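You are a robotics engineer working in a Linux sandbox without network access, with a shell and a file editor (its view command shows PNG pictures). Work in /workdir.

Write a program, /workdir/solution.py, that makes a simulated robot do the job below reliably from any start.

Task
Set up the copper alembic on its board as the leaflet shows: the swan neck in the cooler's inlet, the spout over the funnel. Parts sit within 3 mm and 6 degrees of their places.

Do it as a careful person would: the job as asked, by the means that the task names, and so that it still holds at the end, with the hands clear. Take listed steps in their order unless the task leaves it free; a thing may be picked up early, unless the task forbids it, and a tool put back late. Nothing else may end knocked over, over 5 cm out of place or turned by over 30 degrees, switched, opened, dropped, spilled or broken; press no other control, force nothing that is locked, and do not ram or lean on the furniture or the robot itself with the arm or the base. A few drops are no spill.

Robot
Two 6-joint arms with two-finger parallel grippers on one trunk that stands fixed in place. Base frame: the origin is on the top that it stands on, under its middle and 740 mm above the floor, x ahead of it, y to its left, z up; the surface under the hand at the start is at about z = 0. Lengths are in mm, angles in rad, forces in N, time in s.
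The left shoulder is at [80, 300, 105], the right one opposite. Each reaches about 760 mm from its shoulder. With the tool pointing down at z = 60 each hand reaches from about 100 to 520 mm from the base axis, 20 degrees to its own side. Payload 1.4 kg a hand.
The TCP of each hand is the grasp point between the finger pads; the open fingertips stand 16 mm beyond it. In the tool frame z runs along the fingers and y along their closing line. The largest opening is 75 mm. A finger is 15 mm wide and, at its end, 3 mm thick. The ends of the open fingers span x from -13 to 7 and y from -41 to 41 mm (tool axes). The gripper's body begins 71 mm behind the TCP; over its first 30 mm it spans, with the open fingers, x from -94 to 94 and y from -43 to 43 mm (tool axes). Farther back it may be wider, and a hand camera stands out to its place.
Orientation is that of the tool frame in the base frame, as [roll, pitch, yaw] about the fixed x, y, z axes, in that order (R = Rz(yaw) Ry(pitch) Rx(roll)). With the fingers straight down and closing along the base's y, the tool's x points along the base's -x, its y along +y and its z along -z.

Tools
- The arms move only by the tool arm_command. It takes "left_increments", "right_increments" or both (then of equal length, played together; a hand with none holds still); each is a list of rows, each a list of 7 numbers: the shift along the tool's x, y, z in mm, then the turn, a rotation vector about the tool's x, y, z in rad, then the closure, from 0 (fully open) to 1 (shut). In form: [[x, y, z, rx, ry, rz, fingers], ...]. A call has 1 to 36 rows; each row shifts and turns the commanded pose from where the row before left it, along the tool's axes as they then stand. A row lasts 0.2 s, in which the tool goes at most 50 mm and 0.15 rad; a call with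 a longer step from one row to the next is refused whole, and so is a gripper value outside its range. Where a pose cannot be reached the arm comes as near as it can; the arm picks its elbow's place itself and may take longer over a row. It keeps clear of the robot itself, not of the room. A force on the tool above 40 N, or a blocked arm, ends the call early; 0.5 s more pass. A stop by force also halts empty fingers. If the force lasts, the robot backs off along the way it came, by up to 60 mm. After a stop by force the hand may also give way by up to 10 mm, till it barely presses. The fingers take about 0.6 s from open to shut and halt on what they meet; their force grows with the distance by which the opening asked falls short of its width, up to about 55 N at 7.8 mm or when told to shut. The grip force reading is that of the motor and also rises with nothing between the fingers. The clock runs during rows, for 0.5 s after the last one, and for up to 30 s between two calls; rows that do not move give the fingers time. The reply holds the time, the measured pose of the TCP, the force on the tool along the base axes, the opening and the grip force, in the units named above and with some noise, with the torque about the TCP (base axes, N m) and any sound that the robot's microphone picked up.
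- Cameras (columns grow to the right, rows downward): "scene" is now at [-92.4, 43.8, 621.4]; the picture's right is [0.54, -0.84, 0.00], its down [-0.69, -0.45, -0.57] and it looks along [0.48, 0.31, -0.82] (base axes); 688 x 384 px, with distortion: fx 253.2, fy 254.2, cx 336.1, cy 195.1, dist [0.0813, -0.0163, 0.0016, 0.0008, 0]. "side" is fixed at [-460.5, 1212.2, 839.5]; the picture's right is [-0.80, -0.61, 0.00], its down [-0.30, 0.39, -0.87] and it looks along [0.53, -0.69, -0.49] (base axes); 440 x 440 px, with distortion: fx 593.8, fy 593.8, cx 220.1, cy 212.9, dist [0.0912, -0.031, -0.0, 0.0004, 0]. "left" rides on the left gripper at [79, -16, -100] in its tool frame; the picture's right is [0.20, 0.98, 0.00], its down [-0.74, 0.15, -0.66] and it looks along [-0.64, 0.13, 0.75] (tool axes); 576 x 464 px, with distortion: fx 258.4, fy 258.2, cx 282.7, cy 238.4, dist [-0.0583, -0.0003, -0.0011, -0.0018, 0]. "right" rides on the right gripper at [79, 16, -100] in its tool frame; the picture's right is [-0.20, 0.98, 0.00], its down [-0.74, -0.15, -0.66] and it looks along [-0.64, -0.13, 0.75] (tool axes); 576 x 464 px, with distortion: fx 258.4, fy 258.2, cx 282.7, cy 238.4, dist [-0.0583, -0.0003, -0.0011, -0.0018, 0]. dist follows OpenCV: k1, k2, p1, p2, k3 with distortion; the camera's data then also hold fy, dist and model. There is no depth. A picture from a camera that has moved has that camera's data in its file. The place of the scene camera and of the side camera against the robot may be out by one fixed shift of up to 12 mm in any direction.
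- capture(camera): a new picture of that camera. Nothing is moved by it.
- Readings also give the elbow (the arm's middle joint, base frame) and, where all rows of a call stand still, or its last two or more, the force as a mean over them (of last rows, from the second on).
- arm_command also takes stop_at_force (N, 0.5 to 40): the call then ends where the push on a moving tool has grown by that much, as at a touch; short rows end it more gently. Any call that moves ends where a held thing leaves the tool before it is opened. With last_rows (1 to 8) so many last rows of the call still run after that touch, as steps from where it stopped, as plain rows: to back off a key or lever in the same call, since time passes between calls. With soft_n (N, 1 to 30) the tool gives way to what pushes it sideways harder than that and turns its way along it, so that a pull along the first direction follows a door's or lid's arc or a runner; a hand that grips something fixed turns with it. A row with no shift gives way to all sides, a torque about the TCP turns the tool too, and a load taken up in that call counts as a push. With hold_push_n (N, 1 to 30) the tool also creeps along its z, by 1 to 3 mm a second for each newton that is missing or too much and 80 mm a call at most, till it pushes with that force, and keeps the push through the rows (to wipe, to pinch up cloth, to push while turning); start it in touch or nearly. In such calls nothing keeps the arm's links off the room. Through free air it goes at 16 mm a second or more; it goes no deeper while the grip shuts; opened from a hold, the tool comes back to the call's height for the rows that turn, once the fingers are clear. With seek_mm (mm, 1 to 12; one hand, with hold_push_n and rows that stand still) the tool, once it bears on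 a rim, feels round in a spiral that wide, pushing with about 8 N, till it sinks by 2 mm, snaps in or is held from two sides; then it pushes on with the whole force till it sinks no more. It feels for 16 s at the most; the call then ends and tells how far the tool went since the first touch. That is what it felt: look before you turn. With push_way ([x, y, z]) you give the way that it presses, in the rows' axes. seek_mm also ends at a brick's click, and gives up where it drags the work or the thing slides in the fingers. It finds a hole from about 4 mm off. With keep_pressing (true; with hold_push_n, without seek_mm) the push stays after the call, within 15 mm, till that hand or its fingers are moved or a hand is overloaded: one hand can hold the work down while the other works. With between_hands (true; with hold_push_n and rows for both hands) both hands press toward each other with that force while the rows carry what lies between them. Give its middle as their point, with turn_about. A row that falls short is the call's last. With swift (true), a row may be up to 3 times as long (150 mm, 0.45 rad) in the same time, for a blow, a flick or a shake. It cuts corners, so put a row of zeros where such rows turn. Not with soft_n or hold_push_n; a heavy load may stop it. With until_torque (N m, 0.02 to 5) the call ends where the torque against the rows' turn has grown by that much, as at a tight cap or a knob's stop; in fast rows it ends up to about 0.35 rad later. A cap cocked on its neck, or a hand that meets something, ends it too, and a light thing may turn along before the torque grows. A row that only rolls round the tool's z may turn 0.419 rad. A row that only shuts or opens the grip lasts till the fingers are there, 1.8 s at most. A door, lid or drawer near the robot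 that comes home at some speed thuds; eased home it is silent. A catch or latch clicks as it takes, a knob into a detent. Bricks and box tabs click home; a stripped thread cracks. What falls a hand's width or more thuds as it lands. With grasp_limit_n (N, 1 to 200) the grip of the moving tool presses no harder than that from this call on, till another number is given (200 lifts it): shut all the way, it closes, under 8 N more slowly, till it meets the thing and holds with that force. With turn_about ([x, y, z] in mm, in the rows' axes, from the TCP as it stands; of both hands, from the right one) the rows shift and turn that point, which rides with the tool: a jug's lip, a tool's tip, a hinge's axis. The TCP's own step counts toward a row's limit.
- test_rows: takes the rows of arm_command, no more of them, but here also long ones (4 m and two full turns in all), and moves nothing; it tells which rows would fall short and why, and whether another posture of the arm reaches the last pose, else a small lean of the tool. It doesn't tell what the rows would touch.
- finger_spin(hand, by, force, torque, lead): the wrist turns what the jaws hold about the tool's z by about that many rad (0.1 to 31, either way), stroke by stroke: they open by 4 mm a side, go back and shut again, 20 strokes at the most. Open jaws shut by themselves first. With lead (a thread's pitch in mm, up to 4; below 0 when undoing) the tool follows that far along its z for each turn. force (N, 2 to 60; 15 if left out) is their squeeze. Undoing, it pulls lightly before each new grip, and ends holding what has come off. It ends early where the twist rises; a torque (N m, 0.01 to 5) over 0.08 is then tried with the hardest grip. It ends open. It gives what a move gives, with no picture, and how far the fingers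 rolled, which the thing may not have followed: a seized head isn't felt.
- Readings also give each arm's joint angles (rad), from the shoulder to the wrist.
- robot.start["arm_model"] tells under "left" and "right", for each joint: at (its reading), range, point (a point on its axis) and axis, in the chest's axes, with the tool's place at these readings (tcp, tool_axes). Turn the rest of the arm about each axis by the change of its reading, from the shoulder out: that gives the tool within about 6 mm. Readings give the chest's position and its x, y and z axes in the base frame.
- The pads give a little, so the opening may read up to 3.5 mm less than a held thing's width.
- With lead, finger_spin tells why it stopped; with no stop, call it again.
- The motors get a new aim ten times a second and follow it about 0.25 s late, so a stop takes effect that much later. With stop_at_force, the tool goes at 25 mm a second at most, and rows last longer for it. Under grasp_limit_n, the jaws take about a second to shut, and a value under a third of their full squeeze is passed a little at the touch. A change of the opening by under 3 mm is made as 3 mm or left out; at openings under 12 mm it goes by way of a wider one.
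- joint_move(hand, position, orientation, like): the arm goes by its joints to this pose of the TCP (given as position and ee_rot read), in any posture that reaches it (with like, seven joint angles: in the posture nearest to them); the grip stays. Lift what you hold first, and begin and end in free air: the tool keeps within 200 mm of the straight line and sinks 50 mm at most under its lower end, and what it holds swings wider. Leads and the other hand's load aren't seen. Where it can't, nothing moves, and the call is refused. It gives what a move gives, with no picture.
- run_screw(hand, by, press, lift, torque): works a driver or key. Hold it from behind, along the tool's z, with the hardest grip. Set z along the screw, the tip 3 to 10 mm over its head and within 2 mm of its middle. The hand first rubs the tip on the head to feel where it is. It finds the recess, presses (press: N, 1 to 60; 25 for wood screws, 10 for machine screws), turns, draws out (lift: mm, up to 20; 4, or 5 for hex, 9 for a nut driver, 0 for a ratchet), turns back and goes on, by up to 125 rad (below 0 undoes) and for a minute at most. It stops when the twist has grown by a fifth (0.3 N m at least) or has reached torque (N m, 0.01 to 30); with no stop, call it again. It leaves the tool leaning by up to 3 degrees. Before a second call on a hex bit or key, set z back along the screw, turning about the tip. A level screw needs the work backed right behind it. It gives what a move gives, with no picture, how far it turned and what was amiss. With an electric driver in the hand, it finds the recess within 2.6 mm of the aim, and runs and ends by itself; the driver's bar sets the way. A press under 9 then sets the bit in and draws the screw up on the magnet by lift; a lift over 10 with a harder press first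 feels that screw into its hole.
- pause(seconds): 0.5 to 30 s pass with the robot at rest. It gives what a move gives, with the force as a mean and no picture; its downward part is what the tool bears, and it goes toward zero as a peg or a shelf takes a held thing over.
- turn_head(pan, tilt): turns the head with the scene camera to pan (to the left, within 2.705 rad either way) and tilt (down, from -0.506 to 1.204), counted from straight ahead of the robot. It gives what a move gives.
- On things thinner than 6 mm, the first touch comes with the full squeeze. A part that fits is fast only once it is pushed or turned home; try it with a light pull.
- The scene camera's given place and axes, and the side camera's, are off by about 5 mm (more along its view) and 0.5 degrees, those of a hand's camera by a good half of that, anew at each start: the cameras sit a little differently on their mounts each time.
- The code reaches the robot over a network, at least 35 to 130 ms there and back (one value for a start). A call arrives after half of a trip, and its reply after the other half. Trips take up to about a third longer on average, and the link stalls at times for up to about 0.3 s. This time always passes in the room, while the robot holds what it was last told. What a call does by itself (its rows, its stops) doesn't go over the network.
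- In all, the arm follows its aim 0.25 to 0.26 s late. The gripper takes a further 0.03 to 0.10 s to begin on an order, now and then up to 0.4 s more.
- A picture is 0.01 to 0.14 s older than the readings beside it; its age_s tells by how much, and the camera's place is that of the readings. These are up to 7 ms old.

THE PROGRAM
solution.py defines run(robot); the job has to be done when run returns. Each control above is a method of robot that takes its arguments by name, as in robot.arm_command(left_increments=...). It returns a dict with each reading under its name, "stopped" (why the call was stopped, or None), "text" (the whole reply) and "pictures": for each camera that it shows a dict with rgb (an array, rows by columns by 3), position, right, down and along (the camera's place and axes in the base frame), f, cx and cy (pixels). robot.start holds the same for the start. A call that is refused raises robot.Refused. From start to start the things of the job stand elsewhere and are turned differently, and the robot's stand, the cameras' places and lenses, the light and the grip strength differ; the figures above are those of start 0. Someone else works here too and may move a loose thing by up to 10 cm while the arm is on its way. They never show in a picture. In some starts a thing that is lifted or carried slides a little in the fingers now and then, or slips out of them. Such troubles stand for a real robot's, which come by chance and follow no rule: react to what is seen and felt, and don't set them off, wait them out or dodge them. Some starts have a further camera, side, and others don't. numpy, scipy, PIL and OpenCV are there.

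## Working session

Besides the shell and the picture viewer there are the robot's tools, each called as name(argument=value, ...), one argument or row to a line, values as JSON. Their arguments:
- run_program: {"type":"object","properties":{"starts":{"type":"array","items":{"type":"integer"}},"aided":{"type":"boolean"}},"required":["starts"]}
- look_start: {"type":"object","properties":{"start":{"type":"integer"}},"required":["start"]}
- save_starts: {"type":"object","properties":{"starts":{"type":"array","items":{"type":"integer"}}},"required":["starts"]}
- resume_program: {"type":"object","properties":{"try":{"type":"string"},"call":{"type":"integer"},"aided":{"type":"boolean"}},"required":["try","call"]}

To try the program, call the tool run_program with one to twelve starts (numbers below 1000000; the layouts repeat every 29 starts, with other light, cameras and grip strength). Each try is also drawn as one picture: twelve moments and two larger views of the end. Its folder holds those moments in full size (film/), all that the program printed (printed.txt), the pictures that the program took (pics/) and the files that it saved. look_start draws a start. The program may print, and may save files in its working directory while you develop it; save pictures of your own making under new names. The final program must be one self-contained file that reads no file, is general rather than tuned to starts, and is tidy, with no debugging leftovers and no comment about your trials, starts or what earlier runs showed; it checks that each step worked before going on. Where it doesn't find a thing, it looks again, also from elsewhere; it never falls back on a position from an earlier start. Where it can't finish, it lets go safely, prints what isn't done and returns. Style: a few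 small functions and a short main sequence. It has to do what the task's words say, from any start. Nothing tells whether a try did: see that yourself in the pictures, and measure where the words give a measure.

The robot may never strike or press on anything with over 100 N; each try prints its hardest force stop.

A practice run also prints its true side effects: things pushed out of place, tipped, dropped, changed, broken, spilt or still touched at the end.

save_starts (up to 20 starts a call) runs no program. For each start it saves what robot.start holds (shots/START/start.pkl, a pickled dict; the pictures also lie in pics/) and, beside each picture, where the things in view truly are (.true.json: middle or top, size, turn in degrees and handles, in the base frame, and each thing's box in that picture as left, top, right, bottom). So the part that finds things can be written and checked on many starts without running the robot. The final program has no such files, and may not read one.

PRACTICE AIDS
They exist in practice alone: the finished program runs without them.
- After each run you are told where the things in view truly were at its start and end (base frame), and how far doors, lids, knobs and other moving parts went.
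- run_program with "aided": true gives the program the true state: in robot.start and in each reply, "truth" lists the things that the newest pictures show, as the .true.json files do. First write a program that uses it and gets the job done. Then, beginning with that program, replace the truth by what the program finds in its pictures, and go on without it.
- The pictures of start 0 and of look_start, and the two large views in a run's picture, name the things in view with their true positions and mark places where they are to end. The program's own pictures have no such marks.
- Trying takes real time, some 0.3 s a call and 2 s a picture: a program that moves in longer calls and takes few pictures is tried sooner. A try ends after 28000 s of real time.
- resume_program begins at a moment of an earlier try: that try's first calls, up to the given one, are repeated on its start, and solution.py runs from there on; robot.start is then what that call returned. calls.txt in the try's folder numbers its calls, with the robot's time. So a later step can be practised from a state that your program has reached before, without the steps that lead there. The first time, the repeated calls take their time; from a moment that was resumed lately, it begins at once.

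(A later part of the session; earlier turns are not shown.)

```bash
cd /workdir; cat src/01_math.py src/02_shapes.py src/03_parts.py
```

```text
"""Assembles the copper alembic on its board.

The arms are calibrated against the board by their hand cameras, every part is found and followed by fitting
its shape to the edges in the pictures, and each is steered into its seat by sight, in the leaflet's order.
Lengths are in mm and angles in rad; poses are 4 x 4 matrices.
"""
from contextlib import suppress
from dataclasses import dataclass, field, replace
from functools import cache, cached_property
from itertools import islice, product

import cv2
import numpy as np
from scipy.linalg import block_diag
from scipy.ndimage import map_coordinates, minimum_filter
from scipy.spatial import ConvexHull
from scipy.spatial.transform import Rotation

RANDOM = np.random.default_rng(0)


class Trouble(Exception):
    """A step that did not work."""


# ---------------------------------------------------------------- poses

def norm(v):
    return np.linalg.norm(v, axis=-1)


def unit(v):
    return v / (norm(v)[..., None] + 1e-12)


def wrap(angle, period=2 * np.pi):
    return (angle + period / 2) % period - period / 2


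def pose(rotation=np.eye(3), position=(0, 0, 0)):
    T = np.eye(4)
    T[:3, :3], T[:3, 3] = rotation, position
    return T


def shift(x=0., y=0., z=0.):
    return pose(position=(x, y, z))


def spin(axis, angle):
    """The turn about 'x', 'y' or 'z'; an array of angles gives an array of poses."""
    j, k = {'x': (1, 2), 'y': (2, 0), 'z': (0, 1)}[axis]
    T = np.tile(np.eye(4), np.shape(angle) + (1, 1))
    T[..., j, j] = T[..., k, k] = np.cos(angle)
    T[..., k, j], T[..., j, k] = np.sin(angle), -np.sin(angle)
    return T


def inv(T):
    return np.linalg.inv(T)


def apply(T, points):
    return np.asarray(points) @ np.swapaxes(T[..., :3, :3], -1, -2) + (T[:3, 3] if T.ndim == 2 else T[..., None, :3, 3])


def to_pose(twist):
    return pose(Rotation.from_rotvec(twist[3:]).as_matrix(), twist[:3])


def to_twist(T):
    return np.r_[T[:3, 3], Rotation.from_matrix(T[:3, :3]).as_rotvec()]


def adjoint(T):
    A = block_diag(T[:3, :3], T[:3, :3])
    A[:3, 3:] = np.cross(T[:3, 3], T[:3, :3].T).T
    return A


def heading(T):
    return np.arctan2(T[1, 0], T[0, 0])


def lean(T):
    return np.arccos(np.clip(T[..., 2, 2], -1, 1))


def between(A, B, count):
    """Poses on the straight way from A to B, without A."""
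    twist = to_twist(inv(A) @ B)
    return np.array([A @ to_pose(twist * k / count) for k in range(1, count + 1)])


# ---------------------------------------------------------------- shapes
# A shape gives the signed distance of points from it, points on its skin, sets of points whose convex hulls
# cover it, and the edges that an eye sees on it. Its tone names the colours that it may show; a shape of the
# table's tone is only an obstacle.

POINT, TANGENT, OUTWARD, RIM, LABEL, WEIGHT, SHAPE = slice(0, 3), slice(3, 6), slice(6, 9), 9, 10, 11, 12


def spread(a, b, step):
    count = max(1, round(norm(b - a) / step))
    return a + np.outer((np.arange(count) + .5) / count, b - a)


def spokes(radius, step):
    angle = np.linspace(0, 2 * np.pi, max(8, int(2 * np.pi * radius / step)), endpoint=False)
    return np.c_[np.cos(angle), np.sin(angle), 0 * angle]


def line_distance(points, line):
    start, run = line[:-1], np.diff(line, axis=0)
    offset = points[..., None, :] - start
    share = np.clip((offset * run).sum(-1) / (run * run).sum(-1), 0, 1)
    return norm(offset - share[..., None] * run).min(-1)


def straight_edge(a, b, outward, rim, label, eye, step):
    tangent = unit(b - a)
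    seen = max(norm(np.cross(tangent, unit(eye - a))), .05)
    points = spread(a, b, step / seen)
    rest = np.r_[tangent, outward, rim, label, min(1, norm(b - a) * seen / step)]
    return np.c_[points, np.tile(rest, (len(points), 1))]


def round_edge(points, spoke, outward, rim, label):
    ones = np.ones(len(points))
    return np.c_[points, spoke[:, [1, 0, 2]] * (-1, 1, 0), outward, rim * ones, label * ones, ones]


class Lathe:
    """A solid of revolution about z. Its profile of (r, z) runs outwards along the bottom, up, and back."""

    def __init__(self, tone, profile):
        self.tone, self.profile = tone, np.array(profile, float)
        self.normals = unit(np.diff(self.profile, axis=0))[:, ::-1] * (1, -1)
        self.low, self.high = np.array([0, self.profile[:, 1].min() - 4]), self.profile.max(0) + 4

    @cached_property
    def table(self):
        grid = np.stack(np.meshgrid(*[np.arange(a, b + 1, .5) for a, b in zip(self.low, self.high)], indexing='ij'), -1)
        r, z, inside = grid[..., 0], grid[..., 1] + 1e-6, False
        for a, b in zip(self.profile, np.roll(self.profile, -1, 0)):
            if a[1] != b[1]:
                inside ^= ((a[1] > z) != (b[1] > z)) & (r < a[0] + (z - a[1]) * (b[0] - a[0]) / (b[1] - a[1]))
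        return line_distance(grid, self.profile) * np.where(inside, -1, 1)

    def distance(self, points):
        flat = np.stack([np.hypot(points[..., 0], points[..., 1]), points[..., 2]], -1)
        near = np.clip(flat, self.low, self.high)
        inner = map_coordinates(self.table, np.moveaxis((near - self.low) * 2, -1, 0), order=1)
        outer = norm(flat - near)
        return np.where(outer > 0, np.maximum(outer + 4, np.hypot(inner, outer)), inner)

    def skin(self, step):
        along = np.r_[0, np.cumsum(norm(np.diff(self.profile, axis=0)))]
        marks = np.arange(step / 2, along[-1], step)
        rings = zip(*[np.interp(marks, along, column) for column in self.profile.T])
        return np.vstack([spokes(r, step) * r + (0, 0, z) for r, z in rings])

    def hulls(self):
        return [np.vstack([spokes(r, r / 3 + 1) * r + (0, 0, z) for r, z in self.profile])]

    def edges(self, eye, step):
        found = []
        for i, (r, z) in enumerate(self.profile[1:-1]):
            spoke, (m, n) = spokes(r, step), self.normals[i:i + 2]
            points, below, above = spoke * r + (0, 0, z), spoke * m[0] + (0, 0, m[1]), spoke * n[0] + (0, 0, n[1])
            front = [((eye - points) * normal).sum(1) > 0 for normal in (below, above)]
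            rim = (front[0] != front[1]) & (m[0] * n[1] > m[1] * n[0])
            crease = front[0] & front[1] & (m @ n < .8)
            found.append(round_edge(points, spoke, unit(below + above), rim, 2 * i + 1)[rim | crease])
        for i, (a, b, n) in enumerate(zip(self.profile, self.profile[1:], self.normals)):
            cosine = (a[0] - n[1] * (eye[2] - a[1]) / n[0]) / (norm(eye[:2]) + 1e-6) if n[0] > .05 else 1
            for sign in (1, -1) if abs(cosine) < 1 else ():
                angle = np.arctan2(eye[1], eye[0]) + sign * np.arccos(cosine)
                lifted = [np.array([r * np.cos(angle), r * np.sin(angle), z]) for r, z in (a, b, n)]
                found.append(straight_edge(*lifted, 1, 2 * i, eye, step))
        return np.vstack(found)


class Pipe:
    """A round rod along a line of points."""

    def __init__(self, tone, radius, line):
        self.tone, self.radius, self.line = tone, radius, np.array(line, float)

    def distance(self, points):
        return line_distance(points, self.line) - self.radius

    def skin(self, step):
        middle = np.vstack([spread(a, b, step) for a, b in zip(self.line, self.line[1:])] + [self.line[-1:]])
        return np.vstack([middle + side * self.radius for side in np.r_[np.eye(3)[:2], -np.eye(3)[:2]]])

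    def hulls(self):
        ball = unit(np.array(box(*[(-1, 0, 1)] * 3))) * self.radius
        return [np.linspace(a + ball, b + ball, 5).reshape(-1, 3) for a, b in zip(self.line, self.line[1:])]

    def edges(self, eye, step):
        found = []
        for i, (a, b) in enumerate(zip(self.line, self.line[1:])):
            tangent = unit(b - a)
            toward = eye - a - (eye - a) @ tangent * tangent
            cosine = min(1, self.radius / norm(toward))
            for sign in (1, -1):
                n = cosine * unit(toward) + sign * np.sqrt(1 - cosine ** 2) * np.cross(tangent, unit(toward))
                found.append(straight_edge(a + self.radius * n, b + self.radius * n, n, 1, i, eye, step))
        return np.vstack(found)


class Block:
    """The convex hull of some corners, with round holes (x, y, radius, depth) in its top."""

    def __init__(self, tone, corners, holes=()):
        hull = ConvexHull(corners)
        self.tone, self.holes, self.corners, self.top = tone, holes, hull.points, hull.points[:, 2].max()
        self.planes, normal = np.unique(hull.equations.round(6), axis=0), hull.equations[:, :3]
        self.lines = [(*hull.points[np.delete(hull.simplices[i], k)], normal[i], normal[j])
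                      for i, neighbours in enumerate(hull.neighbors) for k, j in enumerate(neighbours)
                      if i < j and normal[i] @ normal[j] < .999]

    def distance(self, points):
        distance = (points @ self.planes[:, :3].T + self.planes[:, 3]).max(-1)
        for x, y, radius, depth in self.holes:
            distance = np.maximum(distance, np.minimum(radius - norm(points[..., :2] - (x, y)), points[..., 2] - self.top + depth))
        return distance

    def skin(self, step):
        low, high = self.corners.min(0), self.corners.max(0)
        grid = np.stack(np.meshgrid(*[np.linspace(a, b, int((b - a) / step) + 2) for a, b in zip(low, high)]), -1).reshape(-1, 3)
        heights = grid @ self.planes[:, :3].T + self.planes[:, 3]
        points = grid - heights.max(1, keepdims=True) * self.planes[heights.argmax(1), :3]
        return points[(np.abs(heights.max(1)) < step / 2) & (np.abs(self.distance(points)) < .5)]

    def hulls(self):
        return [np.vstack([np.linspace(a, b, 5) for a, b, _, _ in self.lines])]

    def edges(self, eye, step):
        found = [np.zeros((0, SHAPE))]
        for i, (a, b, m, n) in enumerate(self.lines):
            fronts = int((eye - a) @ m > 0) + int((eye - a) @ n > 0)
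            if fronts:
                found.append(straight_edge(a, b, unit(m + n), fronts == 1, i, eye, 1.5 * step))
        for i, (x, y, radius, _) in enumerate(self.holes if eye[2] > self.top else ()):
            spoke = spokes(radius, step)
            found.append(round_edge(spoke * radius + (x, y, self.top), spoke, unit((0, 0, 1) - spoke), 0, 100 + i))
        return np.vstack(found)


def box(xs, ys, zs):
    return [(x, y, z) for x in xs for y in ys for z in zs]


class Body:
    """Shapes that move together."""

    def __init__(self, *shapes):
        self.shapes = shapes

    @cached_property
    def bounds(self):
        points = np.vstack([shape.corners if isinstance(shape, Block) else shape.skin(2) for shape in self.shapes])
        return points.min(0) - 1, points.max(0) + 1

    @cached_property
    def middle(self):
        return sum(self.bounds) / 2

    @cached_property
    def radius(self):
        return norm(self.bounds[1] - self.middle)

    @cached_property
    def skin(self):
        return np.vstack([shape.skin(9) for shape in self.shapes])

    @cached_property
    def details(self):
        """What is not round about it."""
        return Body(*[shape for shape in self.shapes if not isinstance(shape, Lathe)])

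    def distance(self, points, within=50):
        """Signed distances, exact only up to `within`."""
        distance = norm(points - np.clip(points, *self.bounds))
        near = distance <= within
        if near.any():
            distance[near] = np.min([shape.distance(points[near]) for shape in self.shapes], axis=0)
        return distance

    def edges(self, eye, step):
        found = {i: shape.edges(eye, step) for i, shape in enumerate(self.shapes) if shape.tone != 'table'}
        return np.vstack([np.c_[edges, np.full(len(edges), i)] for i, edges in found.items()])


# ---------------------------------------------------------------- the things of the job

@dataclass(frozen=True)
class Grip:
    """Where the pads meet a part: their middle in its frame, the width there, and the opening to come with."""
    y: float
    z: float
    width: float
    opening: float = 75.
    merit: float = 1.
    roll: float = 0.                # the closing line's angle to the level


@dataclass(eq=False)
class Kind:
    """What is known of a thing beforehand."""
    body: Body
    symmetry: int = 1               # how many turns about the upright look the same; 0 if it is round
    support: str = None             # the thing on which it is to sit,
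    seat: tuple = None              # where on that,
    depth: float = 0.               # and how deep it enters there
    grips: tuple = ()
    squeeze: float = 40.
    holds: tuple = ()               # further grips for when it has fallen over
    stances: tuple = (shift(),)     # the poses in which it can rest on the table
    feet: tuple = ((0, 0, 0),)      # the points that have to meet their places
    home: tuple = None              # the rest in which it is kept, and its pose there
    facing: bool = False            # whether it always faces the robot
    stray: float = 600.             # how far to the side of the board it is looked for
    twins: int = 1                  # how many turns only its details tell apart
    mirrors: bool = False           # whether it mirrors the table, so that its edges are faint

    @cached_property
    def fallen(self):
        """The poses in which it comes to rest on its side or head."""
        skin = np.vstack([shape.skin(2) for shape in self.body.shapes])
        poses = spin('y', np.radians(np.c_[0:181:1.5])) @ self.turns(120 // (self.symmetry or 1))
        lowest = (poses[..., 2, :3] @ skin[ConvexHull(skin).vertices].T).min(-1)
        height = poses[..., 2, :3] @ skin.mean(0) - lowest
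        stable = height == minimum_filter(height, 11, mode=('nearest', 'wrap'))
        stable[:15], stable[-1, 1:] = False, False
        return tuple(shift(z=-z) @ T for z, T in zip(lowest[stable], poses[stable]))

    def turns(self, count):
        """So many turns about its axis that its symmetry tells apart."""
        return spin('z', np.arange(count) * 2 * np.pi / count / self.symmetry if self.symmetry else np.zeros(1))


def turned(tone, *numbers):
    return Lathe(tone, np.reshape(numbers, (-1, 2)))


BOARD_TOP = 23.
ANY = 'blue brass copper dark grey wood'
LEGS = [(42 * np.cos(angle), 42 * np.sin(angle)) for angle in np.radians([30, 150, 270])]
HOLES = [(-70, 20, 26, 8), (75, 20, 12.3, 14), (75, -37, 21, 8)] + [(x - 70, y + 20, 4.2, 12) for x, y in LEGS]
STEPS = [Block('table', box((x - 8, x + 8), ys, (0, z))) for x in (0, 65)
         for ys, z in (((-93, -57), 160), ((-57, -7), 122), ((-7, 43), 84), ((43, 93), 46))]
PEGS = [Pipe('table', 3, [(x, y, z), (x, y, z + 21)]) for x in (0, 65) for y, z in ((-75, 160), (-32, 122))]
PHIALS = [Pipe(ANY, radius, [(x, y, low), (x, y, high)]) for x in (-185, -123, -61) for y in (0, 60, 120, 180)
          for radius, low, high in ((13.7, 3, 46), (9.8, 60, 74))]
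TRAY = Block('copper wood', box((-203, 13), (230, 522), (0, 20.5)))
CARD = [(x + thickness, y, z) for x, z in ((-96, 0), (39, 265)) for thickness in (0, 3) for y in (-210, 210)]

KINDS = {
    'board': Kind(Body(Block('wood', box((-135, 135), (-75, 75), (0, BOARD_TOP)), HOLES)), twins=2),
    'leaflet': Kind(Body(Block('grey', CARD)), facing=True, stray=250),
    'other kit': Kind(Body(*STEPS, *PEGS, *PHIALS, TRAY, Block('table', np.add(CARD, (170, 370, 0)))), facing=True, stray=750),
    'helmet rest': Kind(Body(Block('wood', box((-80, 80), (-33, 33), (0, 40)))), 2),
    'glass rest': Kind(Body(Block('wood', box((-55, 55), (-25, 25), (0, 40)))), 2),
    'burner': Kind(
        Body(turned('grey', 0, 0, 24.9, 0, 24.9, 26.1, 21.4, 31.6, 18.3, 33.6, 8.9, 36.3, 8.9, 42.2, 3.1, 44.7, 3.1, 50.5, 1.9, 52.2, 0, 52.2)),
        0, 'board', (-70, 20, 15), 8, (Grip(0, 28, 50, 70), Grip(0, 28, 50, 61, .5), Grip(0, 52, 18, 32, .25)),
        holds=(Grip(0, 14, 50, 70),), mirrors=True),
    'tripod': Kind(
        Body(turned('dark', 33.2, 76, 33.2, 72.2, 46.8, 72.2, 46.8, 80, 33.2, 80, 33.2, 76),
             *[Pipe('dark grey', 3.3, [(x, y, 2), (x, y, 72)]) for x, y in LEGS]),
        3, 'board', (-70, 20, 11), 12, (Grip(39, 77, 16, 42), Grip(-39, 77, 16, 42)), 60,
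        (Grip(41, 76, 8, 36, .6, np.pi / 2), Grip(-42, 35, 6.6, 36, .4)), feet=[(x, y, 0) for x, y in LEGS], twins=24),
    'pot': Kind(
        Body(turned('copper', 0, 0, 28, 0, 31.4, 3.1, 31.4, 8.1, 41.8, 8.1, 45.5, 14, 49.1, 24, 50.4, 30, 50.2, 36, 49.2, 42, 47.7, 48,
                    44.8, 53, 41.6, 58, 36.1, 64.6, 27.8, 70.2, 27.8, 91.8, 25.5, 91.8, 25.5, 10, 0, 10)),
        0, 'tripod', (0, 0, 72), 8, (Grip(0, 90, 55),), holds=(Grip(0, 82, 55), Grip(0, 0, 63, merit=.5))),
    'sieve': Kind(
        Body(turned('brass', 0, 0, 20.8, 0, 23.6, 3, 23.6, 16, 27.5, 16, 27.5, 19, 2.9, 19, 2.9, 30, 6.8, 30, 6.8, 41, 5.4, 42, 0, 42)),
        0, 'pot', (0, 0, 76), 16, (Grip(0, 39.5, 14, 44),), holds=(Grip(0, 14, 55, merit=.6),)),
    'column': Kind(
        Body(turned('copper', 23.2, 40, 23.2, 12, 29, 12, 29, 0, 32.4, 0, 32.4, 16, 25.9, 22, 25.9, 62.2, 23.2, 62.2, 23.2, 40)),
        0, 'pot', (0, 0, 83), 12, (Grip(0, 50, 52),), holds=(Grip(0, 36, 52), Grip(0, 10, 65, merit=.5))),
    'pillar': Kind(
        Body(turned('wood copper brass', 0, 0, 10.3, 0, 11.7, 1.5, 11.7, 14.5, 15.8, 14.5, 15.8, 22.6, 10.9, 33.4, 12.8, 58, 11, 83.7, 16, 92, 16, 104, 0, 104),
             turned('brass', 0, 103.5, 7.9, 103.5, 7.9, 114.5, 6.4, 116, 0, 116)),
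        0, 'board', (75, 20, 9), 14, (Grip(0, 102, 32, 62),), holds=(Grip(0, 58, 25, 55),), home=('helmet rest', shift(55, 0, 26))),
    'bottle': Kind(
        Body(turned('blue dark', 0, 0, 19.8, 0, 19.8, 37.2, 8.9, 49.3, 8.9, 59.7, 6.1, 59.7, 6.1, 30, 0, 30)),
        0, 'board', (75, -37, 15), 8, (Grip(0, 32, 40, 68),), holds=(Grip(0, 18, 40, 68),)),
    'funnel': Kind(
        Body(turned('grey', 0, 0, 2.3, 0, 4.1, 1.6, 4.1, 20.5, 9, 20.5, 9, 23.7, 19.2, 36.7, 19.2, 44.2, 17.2, 44.2, 17.2, 37, 2, 23.5, 0, 23.5)),
        0, 'bottle', (0, 0, 40), 20, (Grip(0, 44, 38, 64),), 20, (Grip(0, 39, 38, 64), Grip(0, 6, 8.2, 36, .6)), (),
        home=('glass rest', shift(30, 0, 20))),
    'cooler': Kind(
        Body(turned('copper', 0, 0, 29.4, 0, 29.4, 80.2, 26.4, 80.2, 26.4, 14, 0, 14),
             turned('brass', 0, 82.4, 9, 82.4, 9, 100.3, 7, 100.3, 7, 85, 0, 85),
             Pipe('brass', 2.6, [(0, -28, 23), (0, -53.4, 18.6), (0, -57.3, 13.6), (0, -57.3, 6)])),
        1, 'pillar', (0, 0, 104), 12, (Grip(0, 64, 58),), holds=(Grip(0, 40, 58),), twins=60),
    'helmet': Kind(
        Body(turned('copper', 0, 0, 20, 0, 22, 2.2, 22, 14.5, 28.1, 14.5, 28.1, 30.3, 26.5, 38.6, 21.1, 45.6, 15.3, 51.6, 10.4, 54.3,
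                    10.4, 66, 6.8, 66, 6.8, 10, 0, 10),
             Pipe('copper wood', 3.8, [(20, 0, 35.5), (41, 0, 54.6), (49, 0, 59.9), (58, 0, 60.2), (131, 0, 38.8), (139, 0, 34.7),
                                  (143.9, 0, 27), (145.3, 0, 21.6), (145.3, 0, -11)])),
        1, 'column', (0, 0, 48), 14, (Grip(0, 33, 57), Grip(0, 70, 21, 44)), holds=(Grip(0, 24, 57), Grip(0, 61, 21, 44, .6)),
        stances=(shift(z=2.2) @ spin('y', -.1), shift(z=22) @ spin('y', .06)),
        feet=[(0, 0, 0), (145, 0, -13)], home=('helmet rest', shift(-45, 0, 26) @ spin('z', .436))),
    'thermometer': Kind(
        Body(turned('grey', 0, 45, 3.7, 45, 3.7, 97, 2, 100, 0, 100),
             turned('copper', 0, 0, 1.6, 0, 2.9, 1, 2.9, 20, 4.9, 20, 6.2, 21.3, 6.2, 32, 8.9, 32, 8.9, 46, 0, 46)),
        0, 'helmet', (0, 0, 34), 32, (Grip(0, 51, 18, 44), Grip(0, 68, 7.4, 40), Grip(0, 92, 7.4, 36, .3)), 15,
        (Grip(0, 40, 18, 44),), (), home=('glass rest', shift(30, 0, 8))),
}
ORDER = ('burner', 'tripod', 'pot', 'sieve', 'column', 'pillar', 'bottle', 'funnel', 'cooler', 'helmet', 'thermometer')
```

```bash
cd /workdir; cat src/04_kin.py src/05_picture.py src/05b_colour.py
```

```text
# ---------------------------------------------------------------- the robot's build

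SIDE = {'left': 1, 'right': -1}
LOWEST = np.array([-2.583, -1.535, .48, -1.535, .035, -2.059])
HIGHEST = np.array([3.019, 2.059, 3.054, 1.535, 3.106, 2.059])
PARKED = np.array([0, -.7, 1.7, .5, np.pi / 2, 0])
UPPER_ARM, FOREARM, FOREARM_BEND, WRIST, HAND, HAND_OFFSET = 264., 245., 60., 74., 166.3, 44.
OPENING = 75.


def links(hand, q):
    """The frames of the six links, the tool last, for joint angles of any leading shape."""
    side, q = SIDE[hand], np.moveaxis(np.asarray(q), -1, 0)
    frames = [shift(60, 300 * side, 105) @ spin('z', -side * q[0])]
    for step in (shift(x=20) @ spin('y', q[1]), shift(z=UPPER_ARM) @ spin('y', q[2]),
                 shift(-FOREARM_BEND, 0, FOREARM) @ spin('y', q[3]),
                 shift(z=WRIST) @ spin('x', side * (np.pi / 2 - q[4])),
                 spin('z', -side * q[5]) @ shift(HAND_OFFSET, 0, HAND)):
        frames.append(frames[-1] @ step)
    return np.array(frames)


def joint_angles(hand, T):
    """The joint angles for tool poses of any leading shape; the elbow is straight, and so out of range, where they are too far."""
    side = SIDE[hand]
    x, y, z = np.moveaxis((T @ (-HAND_OFFSET, 0, -HAND, 1))[..., :3] - (60, 300 * side, 105), -1, 0)
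    yaw = np.arctan2(y, x)
    R = spin('z', -yaw) @ T
    pitch = (np.arctan2(R[..., 0, 2], R[..., 2, 2]) + 1) % (2 * np.pi) - 1
    swing = -np.arcsin(np.clip(R[..., 1, 2], -1, 1))
    R = spin('x', -swing) @ spin('y', -pitch) @ R
    out, up = np.hypot(x, y) - 20 - WRIST * np.sin(pitch), z - WRIST * np.cos(pitch)
    length = np.hypot(FOREARM, FOREARM_BEND)
    cosine = (out ** 2 + up ** 2 - UPPER_ARM ** 2 - length ** 2) / (2 * UPPER_ARM * length)
    bend = np.arccos(np.clip(cosine, -1, 1))
    shoulder = np.arctan2(out, up) - np.arctan2(length * np.sin(bend), UPPER_ARM + length * np.cos(bend))
    elbow = bend + np.arctan2(FOREARM_BEND, FOREARM)
    return np.stack([-side * yaw, shoulder, elbow, pitch - shoulder - elbow, np.pi / 2 - side * swing,
                     -side * np.arctan2(R[..., 1, 0], R[..., 0, 0])], -1)


def slack(q):
    """How far the joints are from their ends, and the wrist from the first joint's axis, where the arm cannot steer."""
    upper, fore, wrist = np.moveaxis(np.cumsum(q[..., 1:4], -1), -1, 0)
    radius = 20 + UPPER_ARM * np.sin(upper) + FOREARM * np.sin(fore) - FOREARM_BEND * np.cos(fore) + WRIST * np.sin(wrist)
    return np.minimum(np.minimum(q - LOWEST, HIGHEST - q).min(-1), (radius - 20) / 300)


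def aim(azimuth, tilt):
    """The tool's turn with its fingers tilted from straight down toward the azimuth, closing level."""
    return spin('z', azimuth) @ spin('y', np.pi - tilt)


def weight_torques(hand, frames):
    """The arm's own weight as torques on joints 2 to 5, in N m."""
    masses = [(1, (0, 0, 130), 1.5), (2, (-50, 0, 120), 1.), (3, (0, 0, 60), .8), (5, (-44, 0, -110), .8)]
    axes = [frames[1][..., :3, 1], frames[2][..., :3, 1], frames[3][..., :3, 1], -SIDE[hand] * frames[4][..., :3, 0]]
    torques = np.zeros(frames.shape[1:-2] + (4,))
    for link, centre, mass in masses:
        for j, axis in enumerate(axes[:link]):
            arm = (frames[link] @ (*centre, 1))[..., :3] - frames[j + 1][..., :3, 3]
            torques[..., j] += .00981 * mass * (arm[..., 0] * axis[..., 1] - arm[..., 1] * axis[..., 0])
    return torques


@cache
def fingers(width):
    """Both fingers at this opening, from cross sections (z, near x, far x, thickness, gap)."""
    sections = [(14.2, 7.5, -4.7, 2.5, 0), (-12.6, 8, -27.4, 6.8, .6), (-52, 8.2, -63.5, 23, 2.5)]
    blocks = []
    for side in (1, -1):
        cuts = [[(x, side * (width / 2 + y), z) for x, y in ((near, gap), (near, thick), (far, gap), (.7 * far + .3 * near, gap + 2.5))]
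                for z, near, far, thick, gap in sections]
        blocks += [Block('dark', cuts[0] + cuts[1]), Block('dark', cuts[1] + cuts[2])]
    return Body(*blocks)


PALM = Body(Block('dark', box((-96, 12), (-64, 64), (-90, -52))))


@cache
def hand_body(hand):
    """The hand behind its fingers, with the stick that carries the camera."""
    y = -16 * SIDE[hand]
    return Body(*PALM.shapes, Pipe('dark', 36, [(-44, 0, -170), (-44, 0, -100)]), Pipe('dark', 9, [(-20, 0, -122), (65, y, -114)]),
                Pipe('dark', 20, [(78, y, -112), (86, y, -112)]))


def beads(a, b, radius, step):
    a, b = np.array(a, float), np.array(b, float)
    points = np.linspace(a, b, int(norm(b - a) / step) + 2)
    return np.c_[points, np.full(len(points), radius)]


ARM_BALLS = {1: beads((0, 0, 110), (0, 0, 264), 46, 50),
             2: np.vstack([beads((-60, 0, 0), (-60, 0, 245), 42, 45)]),
             3: np.array([(-62, 0, 74, 44), (0, 0, 74, 40)], float)}


@cache
def hand_balls(hand, width):
    """Balls (x, y, z, radius) in the tool's frame that cover the hand and its camera."""
    balls = [beads((-44, 0, -170), (-44, 0, -100), 34, 25), beads((-20, 0, -122), (65, -16 * SIDE[hand], -114), 9, 15),
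             [(82, -16 * SIDE[hand], -112, 22)]]
    balls += [beads((x, -36, -78), (x, 36, -78), 18, 18) for x in (-80, -56, -32, -8)]
    for side in (1, -1):
        y = side * width / 2
        balls += [beads((x, y + side * 1.5, 13), (x2, y + side * 4, -12), 2, 4) for x, x2 in ((6, 6), (1, -10), (-3.5, -25))]
        balls += [beads((x, y + side * 4.5, -16), (x2, y + side * 13, -54), 4.5, 7) for x, x2 in ((4, 4), (-12, -30), (-26, -60))]
        balls += [beads((2, y + side * 11, -30), (2, y + side * 21, -54), 5, 8), beads((0, y + side * 14, -64), (-84, y + side * 14, -64), 12, 14)]
    return np.vstack(balls)


FOOT = Body(Block('dark', box((-38, 38), (-102, 102), (0, 8))), Lathe('dark', [(0, 0), (45, 0), (45, 60), (62, 70), (62, 150), (0, 150)]))
POST = Body(Lathe('dark', [(0, 0), (60, 0), (60, 50), (48, 60), (48, 120), (0, 120)]), Pipe('dark', 28, [(0, 0, 80), (-160, 0, 400), (-120, 0, 640)]))
TRUNK = [(POST, shift()), (FOOT, shift(60, 300)), (FOOT, shift(60, -300))]
# ---------------------------------------------------------------- fitting shapes to the edges in a picture

class Picture:
    def __init__(self, data):
        axes = Rotation.from_matrix(np.c_[data['right'], data['down'], data['along']]).as_matrix()
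        self.given, self.rgb = pose(axes, data['position']), data['rgb']
        self.focal, self.centre = np.array([data['f'], data.get('fy', data['f'])]), np.array([data['cx'], data['cy']])
        self.distortion, self.size = data.get('dist', np.zeros(5)), np.array(self.rgb.shape[1::-1])
        self.image = cv2.GaussianBlur(self.rgb.astype('f4'), (0, 0), .6)
        self.blurred = {}

    def project(self, points):
        depth = np.maximum(points[..., 2], 5)
        x, y = points[..., 0] / depth, points[..., 1] / depth
        k1, k2, p1, p2, k3 = self.distortion
        rr = np.minimum(x * x + y * y, 4)
        gain = 1 + rr * (k1 + rr * (k2 + rr * k3))
        bent = [x * gain + 2 * p1 * x * y + p2 * (rr + 2 * x * x), y * gain + p1 * (rr + 2 * y * y) + 2 * p2 * x * y]
        return np.stack(bent, -1) * self.focal + self.centre

    def shows(self, points):
        pixels = self.project(points)
        return (points[..., 2] > 15) & ((pixels > 3) & (pixels < self.size - 4)).all(-1)

    def covered(self, bodies):
        """The pixels taken by (body, pose in the camera's frame) pairs."""
        mask = np.zeros(self.size[::-1], 'u1')
        for points in (apply(T, hull) for body, T in bodies for shape in body.shapes for hull in shape.hulls()):
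            points = points[points[:, 2] > .2 * norm(points)]
            if len(points):
                cv2.fillConvexPoly(mask, cv2.convexHull(self.project(points).round().astype('i4')), 1)
        return cv2.dilate(mask, None) > 0

    @cached_property
    def grain(self):
        """The direction of the edges as (cos, sin) of twice their angle, of length 1 on a clear edge."""
        light = np.log(cv2.GaussianBlur(self.image, (0, 0), .7) + 30)
        dx, dy = cv2.Sobel(light, -1, 1, 0) / 8, cv2.Sobel(light, -1, 0, 1) / 8
        xx, yy, xy = (dx * dx).sum(2), (dy * dy).sum(2), (dx * dy).sum(2)
        return np.dstack([xx - yy, 2 * xy]) / (xx + yy + 4e-4 + 1.5 * cv2.GaussianBlur(xx + yy, (0, 0), 2))[..., None] * 2

    def agreement(self, pixels, normals, blur):
        """How well each row of pixels lies on edges with these normals."""
        if blur not in self.blurred:
            self.blurred[blur] = cv2.GaussianBlur(self.grain, (0, 0), blur)
        wanted = np.stack([normals[..., 0] ** 2 - normals[..., 1] ** 2, 2 * normals[..., 0] * normals[..., 1]], -1).astype('f4')
        return (cv2.remap(self.blurred[blur], pixels.astype('f4'), None, cv2.INTER_LINEAR) * wanted).sum(2).mean(1)

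    def crossings(self, pixels, normals, reach):
        """Where edges cross the normal through each pixel, and their contrast."""
        steps, across = np.arange(-reach - 1, reach + 1.1, .5), normals[:, None, ::-1] * (1, -1)
        line = pixels[:, None] + steps[:, None] * normals[:, None]
        colour = sum(cv2.remap(self.image, (line + k * across).astype('f4'), None, cv2.INTER_CUBIC,
                               borderMode=cv2.BORDER_REPLICATE) for k in (-1, 0, 1)) / 3
        slope = norm(colour[:, 2:] - colour[:, :-2])
        before, here, after = slope[:, :-2], slope[:, 1:-1], slope[:, 2:]
        peak = (here > before) & (here >= after)
        where = steps[2:-2] + peak * .25 * (before - after) / np.minimum(before - 2 * here + after, -1e-6)
        return where, peak * here / (colour[:, 2:-2].mean(2) + 30)


def unhidden(points, bodies, margin=0.):
    """Which points, in the camera's frame, are not behind any of the (body, pose) pairs."""
    seen, ways, depth = np.ones(len(points), bool), unit(points), norm(points)
    for body, T in bodies:
        middle = apply(T, body.middle)
        first = np.maximum(depth - ways @ middle - body.radius, 1.5)
        last = np.minimum(depth - ways @ middle + body.radius, depth)
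        near = seen & (norm(np.cross(ways, middle)) < body.radius + margin) & (first < last)
        if near.any():
            steps = first[near, None] + np.outer((last - first)[near], np.linspace(0, 1, 52) ** 1.5)
            rays = points[near, None] - ways[near, None] * steps[..., None]
            seen[near] = (body.distance(apply(inv(T), rays), margin) > np.minimum(margin, steps / 20) - .12).all(1)
    return seen


def outline(picture, body, T, others=(), spacing=3.):
    """The edges of a body at pose T, in the camera's frame, that the picture should show."""
    eye = inv(T)[:3, 3]
    edges = body.edges(eye, spacing * max(norm(eye - body.middle), 60) / picture.focal[0])
    edges = edges[picture.shows(apply(T, edges[:, POINT]))]
    edges = edges[unhidden(apply(T, edges[:, POINT] + .15 * edges[:, OUTWARD]), [(body, T)])]
    return edges[unhidden(apply(T, edges[:, POINT] + .15 * edges[:, OUTWARD]), others, 1.5)]


def linearise(picture, edges, T):
    """The edges' pixels, their outward normals, and the pixels' change with a twist of the pose."""
    points = apply(T, edges[:, POINT])
    pixels = picture.project(points)
    slope = np.stack([(picture.project(points + step / 100) - pixels) * 100 for step in np.eye(3)], -1)
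    tangent, outward = [np.einsum('nij,nj->ni', slope, edges[:, k] @ T[:3, :3].T) for k in (TANGENT, OUTWARD)]
    normals = unit(tangent)[:, ::-1] * (1, -1)
    normals *= np.where((normals * outward).sum(1) < 0, -1, 1)[:, None]
    return pixels, normals, np.concatenate([slope, np.cross(points[:, None], slope)], -1)


def search(picture, pixels, normals, motion, covariance):
    """The few twists, likely under the covariance, that best lay the pixels on edges."""
    values, vectors = np.linalg.eigh(covariance)
    root = vectors * np.sqrt(np.maximum(values, 0))
    _, spans, modes = np.linalg.svd((motion @ root).reshape(-1, 6) / np.sqrt(len(pixels)), full_matrices=False)
    count = max(1, (spans > .4).sum())
    spans, basis = spans[:count], root @ modes[:count].T
    moves = (motion @ basis).reshape(-1, count).T.astype('f4')
    tries = RANDOM.normal(size=(3000 if spans[0] > 4 else 600, count)) * 1.3
    tries[0], blur = 0, np.clip(spans[0] / 4, 1, 4)
    for keep in (20, 20, 20, 8, 5, 3):
        moved = pixels + (tries.astype('f4') @ moves).reshape(len(tries), -1, 2)
        scores = picture.agreement(moved, normals, round(2 * blur) / 2) * np.exp(-.02 * norm(tries) ** 2)
        best, rest = [], tries[np.argsort(-scores)[:400]]
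        while len(rest) and len(best) < keep:
            best.append(rest[0])
            rest = rest[norm((rest - rest[0]) * spans) > 1.5 * blur]
        jitter = RANDOM.normal(size=(30, len(best), count)) * np.minimum(.8 * blur / spans, .7)
        jitter[0] = 0
        tries, blur = (best + jitter).reshape(-1, count), max(1, .7 * blur)
    return np.array(best) @ basis.T


def nearest_crossing(where, contrast, expected, tolerance):
    weights = (contrast > .015) * contrast / (contrast + .05) * np.exp(-.5 * ((where - expected[:, None]) / tolerance) ** 2)
    choice = np.arange(len(where)), weights.argmax(1)
    return where[choice], weights[choice]


@dataclass
class Match:
    """A pose in the camera's frame, the share of its edges that the picture bears out, their count and information."""
    T: np.ndarray
    quality: float = 0.
    count: float = 0.
    information: np.ndarray = None


def refine(picture, edges, T, expected, covariance):
    prior = inv(covariance)
    for tolerance in (2., 1.4, 1., .7, .6):
        pixels, normals, motion = linearise(picture, edges, T)
        slope, twist = np.einsum('ni,nij->nj', normals, motion), np.zeros(6)
        crossings, away = picture.crossings(pixels, normals, max(3, int(3 * tolerance))), to_twist(T @ inv(expected))
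        for _ in range(4):
            offsets, weights = nearest_crossing(*crossings, slope @ twist, tolerance)
            weights *= edges[:, WEIGHT]
            weighted = slope.T * weights / tolerance ** 2
            twist = np.linalg.solve(weighted @ slope + prior, weighted @ offsets - prior @ away)
        T = to_pose(twist) @ T
    return Match(T, weights.sum() / edges[:, WEIGHT].sum(), edges[:, WEIGHT].sum(), weighted @ slope)


def track(picture, body, expected, covariance, others=(), usable=None):
    """Fits a body to the picture, starting from its expected pose in the camera's frame."""
    def edges_at(T):
        edges = outline(picture, body, T, others)
        return edges[usable(edges)] if usable else edges

    edges, matches = edges_at(expected), [Match(expected)]
    if len(edges) < 6:
        return matches[0]
    covariance = covariance + np.diag([.1] * 3 + [1e-4] * 3) ** 2
    pixels, normals, motion = linearise(picture, edges, expected)
    doubt = np.sqrt(np.einsum('nij,jk,nik->n', motion, covariance, motion).mean())
    for twist in search(picture, pixels, normals, motion, covariance) if doubt > 1.2 else [np.zeros(6)]:
        match = Match(to_pose(twist) @ expected)
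        for _ in range(2 if doubt > 4 else 1):
            edges = edges_at(match.T) if doubt > 1.2 else edges
            match = refine(picture, edges, match.T, expected, covariance) if len(edges) >= 6 else Match(expected)
        matches.append(match)
    return max(matches, key=lambda match: match.quality)


def detail_evidence(picture, body, T, others):
    """By how many edge points a picture speaks for the turn of a body that is round but for its details."""
    swing = adjoint(T) * (1, 1, .5, 0, 0, .025)
    match = track(picture, body.details, T, swing @ swing.T, others + [(body, T)])
    return match.count * (match.quality - .3)


# ---------------------------------------------------------------- telling things by their colours

# Red and blue against green, and brightness, as logarithms relative to the table top: (mean, spread).
TONES = {'table': ((0, 0, -.08), (.03, .05, .3)), 'wood': ((.13, -.08, -.3), (.05, .08, .3)),
         'copper': ((.5, -.25, -.85), (.2, .2, .6)), 'brass': ((.12, -.38, -.35), (.05, .14, .3)),
         'grey': ((-.07, .21, -.05), (.04, .07, .25)), 'dark': ((-.06, .2, -1.1), (.04, .12, .4)),
         'blue': ((-.25, .7, -1.2), (.12, .25, .5))}
CELL = 5.
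FIELD = np.stack(np.meshgrid(np.arange(-20, 720, CELL), np.arange(-820, 1300, CELL), [0.], indexing='ij'), -1)[:, :, 0]


@cache
def probes(body):
    """(points, tones) pairs: a body should show its own tones, or at least not the table, which should show round it."""
    random, inside = np.random.default_rng(0), []
    for shape in body.shapes:
        skin = shape.skin(4)
        inside += [(point, shape.tone) for point in random.choice(skin, int(len(skin) ** .5)) if shape.tone != 'table']
    points, tones = zip(*inside[::1 + len(inside) // 130])
    around = random.choice(points, 1500) + random.normal(size=(1500, 3)) * 12
    around = around[(np.abs(body.distance(around) - 13) < 5) & (around[:, 2] > 0)][:60]
    return (points, tones), (points[::2], [ANY] * len(points[::2])), (around, ['table'] * len(around))


class Colours:
    """How likely it is that each pixel of a shot has each tone.
    What known bodies cover counts as table, and so does the wood of those on which a thing may lie."""

    def __init__(self, shot, known, grounds=()):
        self.picture, self.covered = shot.picture, shot.picture.covered(known)
        red, green, blue = np.moveaxis(np.log(shot.picture.image + 8), -1, 0)
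        colours, table = np.dstack([red - green, blue - green, green]), apply(inv(shot.pose), FIELD[20:110:2, 70:280:2])
        columns, rows = shot.picture.project(table[shot.picture.shows(table)]).astype(int).T
        bare = colours[rows, columns][~self.covered[rows, columns]]
        colours = colours - np.median(bare if len(bare) > 30 else colours.reshape(-1, 3), axis=0)
        odds = np.array([(1 + np.square(colours - mean) @ (.1 / width ** 2)) ** -6.5 / width.prod()
                         for mean, width in np.float32(list(TONES.values()))])
        self.maps = {tone: np.where(self.covered, tone == 'table', odd).astype('f4') for tone, odd in zip(TONES, odds / (odds.sum(0) + .2))}
        ground = self.maps['wood'] * shot.picture.covered(grounds)
        self.maps['table'], self.maps['wood'] = self.maps['table'] + ground, self.maps['wood'] - ground

    def image(self, tones):
        return sum(map(self.maps.get, tones.split()))

    def share(self, body, T):
        """How much of a body at pose T, in the camera's frame, shows its own tones."""
        points, tones = probes(body)[0]
        pixels = np.clip(self.picture.project(apply(T, points)).round().astype(int), 0, self.picture.size - 1)
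        alike = [sum(self.maps[name][row, column] for name in tone.split())
                 for (column, row), tone in zip(pixels, tones) if not self.covered[row, column]]
        return (sum(alike) + 1) / (len(alike) + 2)
```

```bash
cd /workdir; cat src/06_fit.py src/07_arm.py
```

```text
# ---------------------------------------------------------------- one estimate of the arms' errors and all poses

UNKNOWNS = 1800
PLAY = np.array([.0012, .001, .001, .002, .002, .003])
ARM_DOUBT = np.r_[6, 3, 3, .008, .016, .016, .025, .012, .016, .05, .03, .07, .001, .001, .004, .005, [.005] * 6]


@dataclass
class Moment:
    """The joint readings and places at one time, and the (camera, place, pose, information) of all that was seen then."""
    state: dict
    sightings: list = field(default_factory=list)

    def relative(self, camera, place):
        """A place's pose in a camera's frame, and how it changes with the unknowns."""
        (camera, camera_slope), (T, slope) = camera.chain(self.state), place.chain(self.state)
        return inv(camera) @ T, adjoint(inv(camera)) @ (slope - camera_slope)


class Estimate:
    """Least squares over all sightings. The joints' play is an unknown of the newest moment alone."""

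    def __init__(self):
        self.x, self.doubt, self.used = np.zeros(UNKNOWNS), np.ones(UNKNOWNS), 0
        self.covariance, self.moments = np.eye(UNKNOWNS), []
        self.old_matrix, self.old_vector = np.zeros((UNKNOWNS, UNKNOWNS)), np.zeros(UNKNOWNS)
        self.play = self.add(np.r_[PLAY, PLAY])

    def add(self, doubt):
        index = np.arange(self.used, self.used + len(doubt))
        if index[-1] >= UNKNOWNS:
            raise Trouble('too many attempts')
        self.used, self.doubt[index], self.covariance[index, index] = index[-1] + 1, doubt, np.square(doubt)
        return index

    def accumulate(self, moment, matrix, vector):
        if not moment.sightings:
            return
        cameras, places, poses, informations = zip(*moment.sightings)
        expected, slopes = zip(*map(moment.relative, cameras, places))
        slope, weight = np.vstack(slopes), block_diag(*informations)
        target = np.concatenate([to_twist(A @ inv(B)) for A, B in zip(poses, expected)]) + slope @ self.x
        if moment is not self.moments[-1]:
            gain = weight @ slope[:, self.play]
            weight = weight - gain @ np.linalg.solve(np.diag(self.doubt[self.play] ** -2) + slope[:, self.play].T @ gain, gain.T)
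            slope[:, self.play] = 0
        active = np.flatnonzero(slope.any(0))
        matrix[np.ix_(active, active)] += slope[:, active].T @ weight @ slope[:, active]
        vector[active] += slope[:, active].T @ weight @ target

    def solve(self):
        while len(self.moments) > 16:
            self.accumulate(self.moments.pop(0), self.old_matrix, self.old_vector)
        n = self.used
        matrix, vector = self.old_matrix[:n, :n] + np.diag(self.doubt[:n] ** -2), self.old_vector[:n].copy()
        for moment in self.moments:
            self.accumulate(moment, matrix, vector)
        self.covariance[:n, :n] = inv(matrix)
        self.x[:n] = self.covariance[:n, :n] @ vector


class Place:
    """A pose on a parent (None for the table), known to within a doubt for each shift and turn of a pivot on it."""

    def __init__(self, estimate, parent, T, doubt, pivot=np.eye(4)):
        self.estimate, self.parent, self.index = estimate, parent, estimate.add(doubt)
        self.start, self.back = T @ pivot, inv(pivot)

    def local(self):
        return self.start @ to_pose(self.estimate.x[self.index]) @ self.back

    def chain(self, state):
        P, slope = self.parent.chain(state) if self.parent else (np.eye(4), np.zeros((6, UNKNOWNS)))
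        slope[:, self.index] += adjoint(P @ self.start @ shift(*self.estimate.x[self.index[:3]]))
        return P @ self.local(), slope


class Head(Place):
    """The scene camera's given pose, with its one unknown shift against the robot."""

    def chain(self, state):
        T, slope = super().chain(state)
        return T @ state['head'], slope


class Tool:
    """An arm's true kinematics: its foot's pose and its joints' offsets, flex and scale are unknowns."""

    def __init__(self, estimate, hand):
        self.estimate, self.hand, self.index, self.foot = estimate, hand, estimate.add(ARM_DOUBT), shift(60, 300 * SIDE[hand])
        self.play = estimate.play[:6] if hand == 'left' else estimate.play[6:]

    def base(self):
        return self.foot @ to_pose(self.estimate.x[self.index[:6]]) @ inv(self.foot)

    def bending(self, q):
        torques = weight_torques(self.hand, links(self.hand, q))[..., None, :]
        spans = (q - (0, .5, 1.3, 1, 1.57, 0))[..., None, :]
        return np.concatenate([np.eye(6) + 0 * spans, np.eye(6)[:, 1:5] * torques, np.eye(6) * spans], -1)

    def error(self, q):
        return self.bending(q) @ self.estimate.x[self.index[6:]] + self.estimate.x[self.play]

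    def frames(self, q):
        return self.base() @ links(self.hand, q + self.error(q))

    def readings(self, T):
        """The joint readings at which the tool is truly at T."""
        true = joint_angles(self.hand, inv(self.base()) @ T)
        return true - self.error(true - self.error(true))

    def chain(self, state):
        q, sign = state[self.hand], -SIDE[self.hand]
        frames = self.frames(q)
        axes = frames[range(6), :3, (2, 1, 1, 1, 0, 2)] * np.c_[[sign, 1, 1, 1, sign, sign]]
        twists = np.c_[np.cross(frames[[0, 1, 2, 3, 4, 4], :3, 3], axes), axes].T
        slope = np.zeros((6, UNKNOWNS))
        slope[:, self.index], slope[:, self.play] = np.c_[adjoint(self.foot), twists @ self.bending(q)], twists
        return frames[5], slope


def tempered(match, body):
    """A match's information, less what the errors of the shape's model take from it."""
    centre = match.T @ shift(*body.middle)
    ray = np.r_[centre[:3, 3], 0, 0, 0]
    blur = max(.15, .001 * norm(ray))
    floor = adjoint(centre) * np.repeat([blur, max(.002, blur / body.radius / 2)], 3)
    floor = floor @ floor.T + np.outer(ray, ray) * (.003 + blur / body.radius / 4) ** 2
    information = np.linalg.solve(np.eye(6) + match.information @ floor, match.information)
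    return (information + information.T) / 2


# ---------------------------------------------------------------- moving an arm

MARGIN, STANDOFF, RETREAT, PARTING = 24., 45., 26., 16.


class Blocked(Trouble):
    """The arm was stopped."""


class NoWay(Trouble):
    """There is no free way for the arm."""


def gaps(points, radii, obstacles, table=0.):
    """The least gap between each row of balls and the table or the (body, pose) pairs, up to 40."""
    gap = np.minimum(points[..., 2] - radii - table, 40)
    reach = np.broadcast_to(radii, gap.shape)
    for body, T in obstacles:
        near = norm(points - apply(T, body.middle)) - reach < body.radius + 40
        if near.any():
            gap[near] = np.minimum(gap[near], body.distance(apply(inv(T), points[near]), 40 + radii.max()) - reach[near])
    return gap.min(-1)


class Arm:
    """Poses are true poses of the tool over the table, as far as the estimate knows them; q are joint readings."""

    def __init__(self, bench, hand):
        self.bench, self.hand, self.tool = bench, hand, Tool(bench.estimate, hand)
        mount = inv(self.reading) @ Picture(bench.robot.start['pictures'][hand]).given
        self.camera = Place(bench.estimate, self.tool, mount, [3] * 3 + [.005] * 3)
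        self.closure, self.load, self.grip = 0., None, None

    @property
    def reading(self):
        turn = Rotation.from_euler('xyz', self.bench.readings[self.hand + '_ee_rot'])
        return pose(turn.as_matrix(), self.bench.readings[self.hand + '_position'])

    @property
    def q(self):
        return joint_angles(self.hand, self.reading)

    @property
    def pose(self):
        return self.tool.frames(self.q)[5]

    @property
    def width(self):
        return float(self.bench.readings[self.hand + '_width'])

    def bearing(self, point):
        return np.arctan2(point[1] - 300 * SIDE[self.hand], point[0] - 60)

    def play(self, start, poses, **options):
        """Steps the command through poses given as they read, counted from `start`."""
        rows = [[*to_twist(inv(A) @ B).tolist(), self.closure] for A, B in zip([start, *poses], poses)]
        for i in range(0, len(rows), 36):
            self.bench.order('arm_command', **{self.hand + '_increments': rows[i:i + 36]}, **options)
            if self.bench.readings['stopped']:
                raise Blocked(self.bench.readings['stopped'])

    def as_read(self, T):
        q = self.tool.readings(T)
        if slack(q) < -.02:
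            raise NoWay('out of reach')
        return links(self.hand, q)[5]

    def glide(self, T, step=10., gain=1.):
        """Goes straight to a pose, or this share of the way."""
        start = self.reading
        way = to_twist(inv(start) @ self.as_read(T)) * gain
        self.play(start, between(start, start @ to_pose(way), 1 + int(max(norm(way[:3]) / step, norm(way[3:]) / .06))))

    def settle(self, T, tolerance, points):
        """Corrects the joints' friction until these points of the tool are where T has them, or something holds it back."""
        strain = np.zeros(3)
        for _ in range(12):
            before = apply(self.pose, points)
            error = apply(T, points) - before
            miss = norm(error * (1, 1, .5)).max()
            if norm(strain) > 6 or (miss < tolerance and norm(to_twist(inv(self.pose) @ T)[3:]) < .015):
                return
            gain = 1 if miss > 6 else .7
            self.glide(T, 6, gain)
            strain += (gain * error + before - apply(self.pose, points)).mean(0)

    def over(self, T):
        """Joint readings well above a pose; the tool leans if the wrist cannot keep it as it is."""
        q = self.tool.readings(np.array([shift(z=height) @ T for height in (25, 15, 5, 0)]))
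        q[:, 3] = np.clip(q[:, 3], q[:, 3] - .12, HIGHEST[3] - .04)
        return q[np.argmax(slack(q) > .03)]

    def set_fingers(self, width, **options):
        self.closure = float(np.clip(1 - width / OPENING, 0, 1))
        self.play(np.eye(4), [np.eye(4)] * 3, **options)

    def release(self):
        """Opens the fingers a little and draws them back."""
        self.set_fingers(min(OPENING, self.width + PARTING))
        self.load = None
        self.glide(self.pose @ shift(z=-RETREAT), 6)

    def balls(self, q, width):
        """The centres and radii of balls that cover the arm, and of those that cover the hand."""
        frames, hand = self.tool.frames(q), hand_balls(self.hand, round(width))
        arm = np.concatenate([apply(frames[link], balls[:, :3]) for link, balls in ARM_BALLS.items()], -2)
        return (arm, np.concatenate([balls[:, 3] for balls in ARM_BALLS.values()])), (apply(frames[5], hand[:, :3]), hand[:, 3])

    def clearance(self, q, obstacles, width=None, load=None):
        """The least gap at each row of joint readings; a load is a (body, pose in the hand) pair."""
        arm, hand = self.balls(q, self.width if width is None else width)
        gap = np.minimum(gaps(*arm, obstacles + TRUNK[:1]), gaps(*hand, obstacles + TRUNK, self.bench.floor))
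        if load:
            points = apply(self.tool.frames(q)[5] @ load[1], load[0].skin)
            gap = np.minimum(gap, gaps(points, np.zeros(1), obstacles + TRUNK))
        return gap

    def bodies(self, q, width=None):
        """The arm at these joint readings as (body, pose) pairs."""
        frames, width = self.tool.frames(q), round(width or self.width)
        line = [frames[1][:3, 3], frames[2][:3, 3], apply(frames[2], (-62, 0, 0)), frames[3][:3, 3], frames[4][:3, 3]]
        wrist = [apply(frames[3], (-62, 0, 74)), frames[4][:3, 3]]
        return [(Body(Pipe('dark', 50, line), Pipe('dark', 64, line[1:3]), Pipe('dark', 44, wrist)), shift()),
                (hand_body(self.hand), frames[5]), (fingers(width), frames[5])]

    def route(self, goal):
        """Joint readings between which the way is straight and free."""
        start, obstacles = self.q, self.bench.obstacles(self, self.load)
        load = self.load and (self.load.body, self.load.place.local())
        ends = np.array([start, goal])
        room = self.clearance(ends, obstacles, load=load)

        def upright(q):
            return (self.tool.frames(q)[5] @ load[1])[:, 2, 2] if load else np.ones(len(q))

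        def free(a, b):
            q = np.linspace(a, b, 2 + int(np.abs(b - a).max() / .03))
            needed = np.minimum(MARGIN, (room - 3 + 50 * norm((q[:, None] - ends)[..., :3])).min(1))
            return (slack(q).min() > min(.1, slack(ends).min() - .01) and upright(q).min() > upright(ends).min() - .2
                    and (self.clearance(q, obstacles, load=load) > needed).all())

        return shortened(connection(start, goal, free), free)

    def travel(self, goal):
        """Goes to joint readings by a free way."""
        way = self.route(goal)
        for a, b in zip(way, way[1:]):
            fine = links(self.hand, np.linspace(a, b, 21))[5]
            steps = np.array([to_twist(inv(A) @ B) for A, B in zip(fine, fine[1:])]) * 20
            count = 2 + int(max(norm(steps[:, :3]).max() / 36, norm(steps[:, 3:]).max() / .11))
            share = np.r_[.25, 1:count, count - .25, count] / count
            self.play(self.reading, links(self.hand, a + np.outer(share, b - a))[5])
            if norm(self.reading[:3, 3] - fine[-1, :3, 3]) > 2 * MARGIN:
                raise Blocked('the arm fell short')


def connection(start, goal, free):
    """Grows a tree of free ways from either end until they meet."""
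    if free(start, goal):
        return [start, goal]
    trees = [[start]], [[goal]]
    for attempt in range(500):
        via = start + np.clip(RANDOM.uniform(-.3, 1.3), 0, 1) * (goal - start)
        via = via + (RANDOM.normal(size=6) - (0, .8, .5, -.8, 0, 0)) * RANDOM.uniform(.03, min(.6, .15 + attempt / 100))
        if slack(via) < .1 or not free(via, via):
            continue
        nearest = [sorted(tree, key=lambda way: norm(way[-1] - via))[:3] for tree in trees]
        ways = [next((way for way in near if free(way[-1], via)), None) for near in nearest]
        if all(ways):
            return ways[0] + [via] + ways[1][::-1]
        for tree, way in zip(trees, ways):
            tree += [way + [via]] if way else []
    raise NoWay('no free way')


def shortened(way, free):
    for i in range(len(way) - 2, 0, -1):
        if free(way[i - 1], way[i + 1]):
            del way[i]
    return way
```

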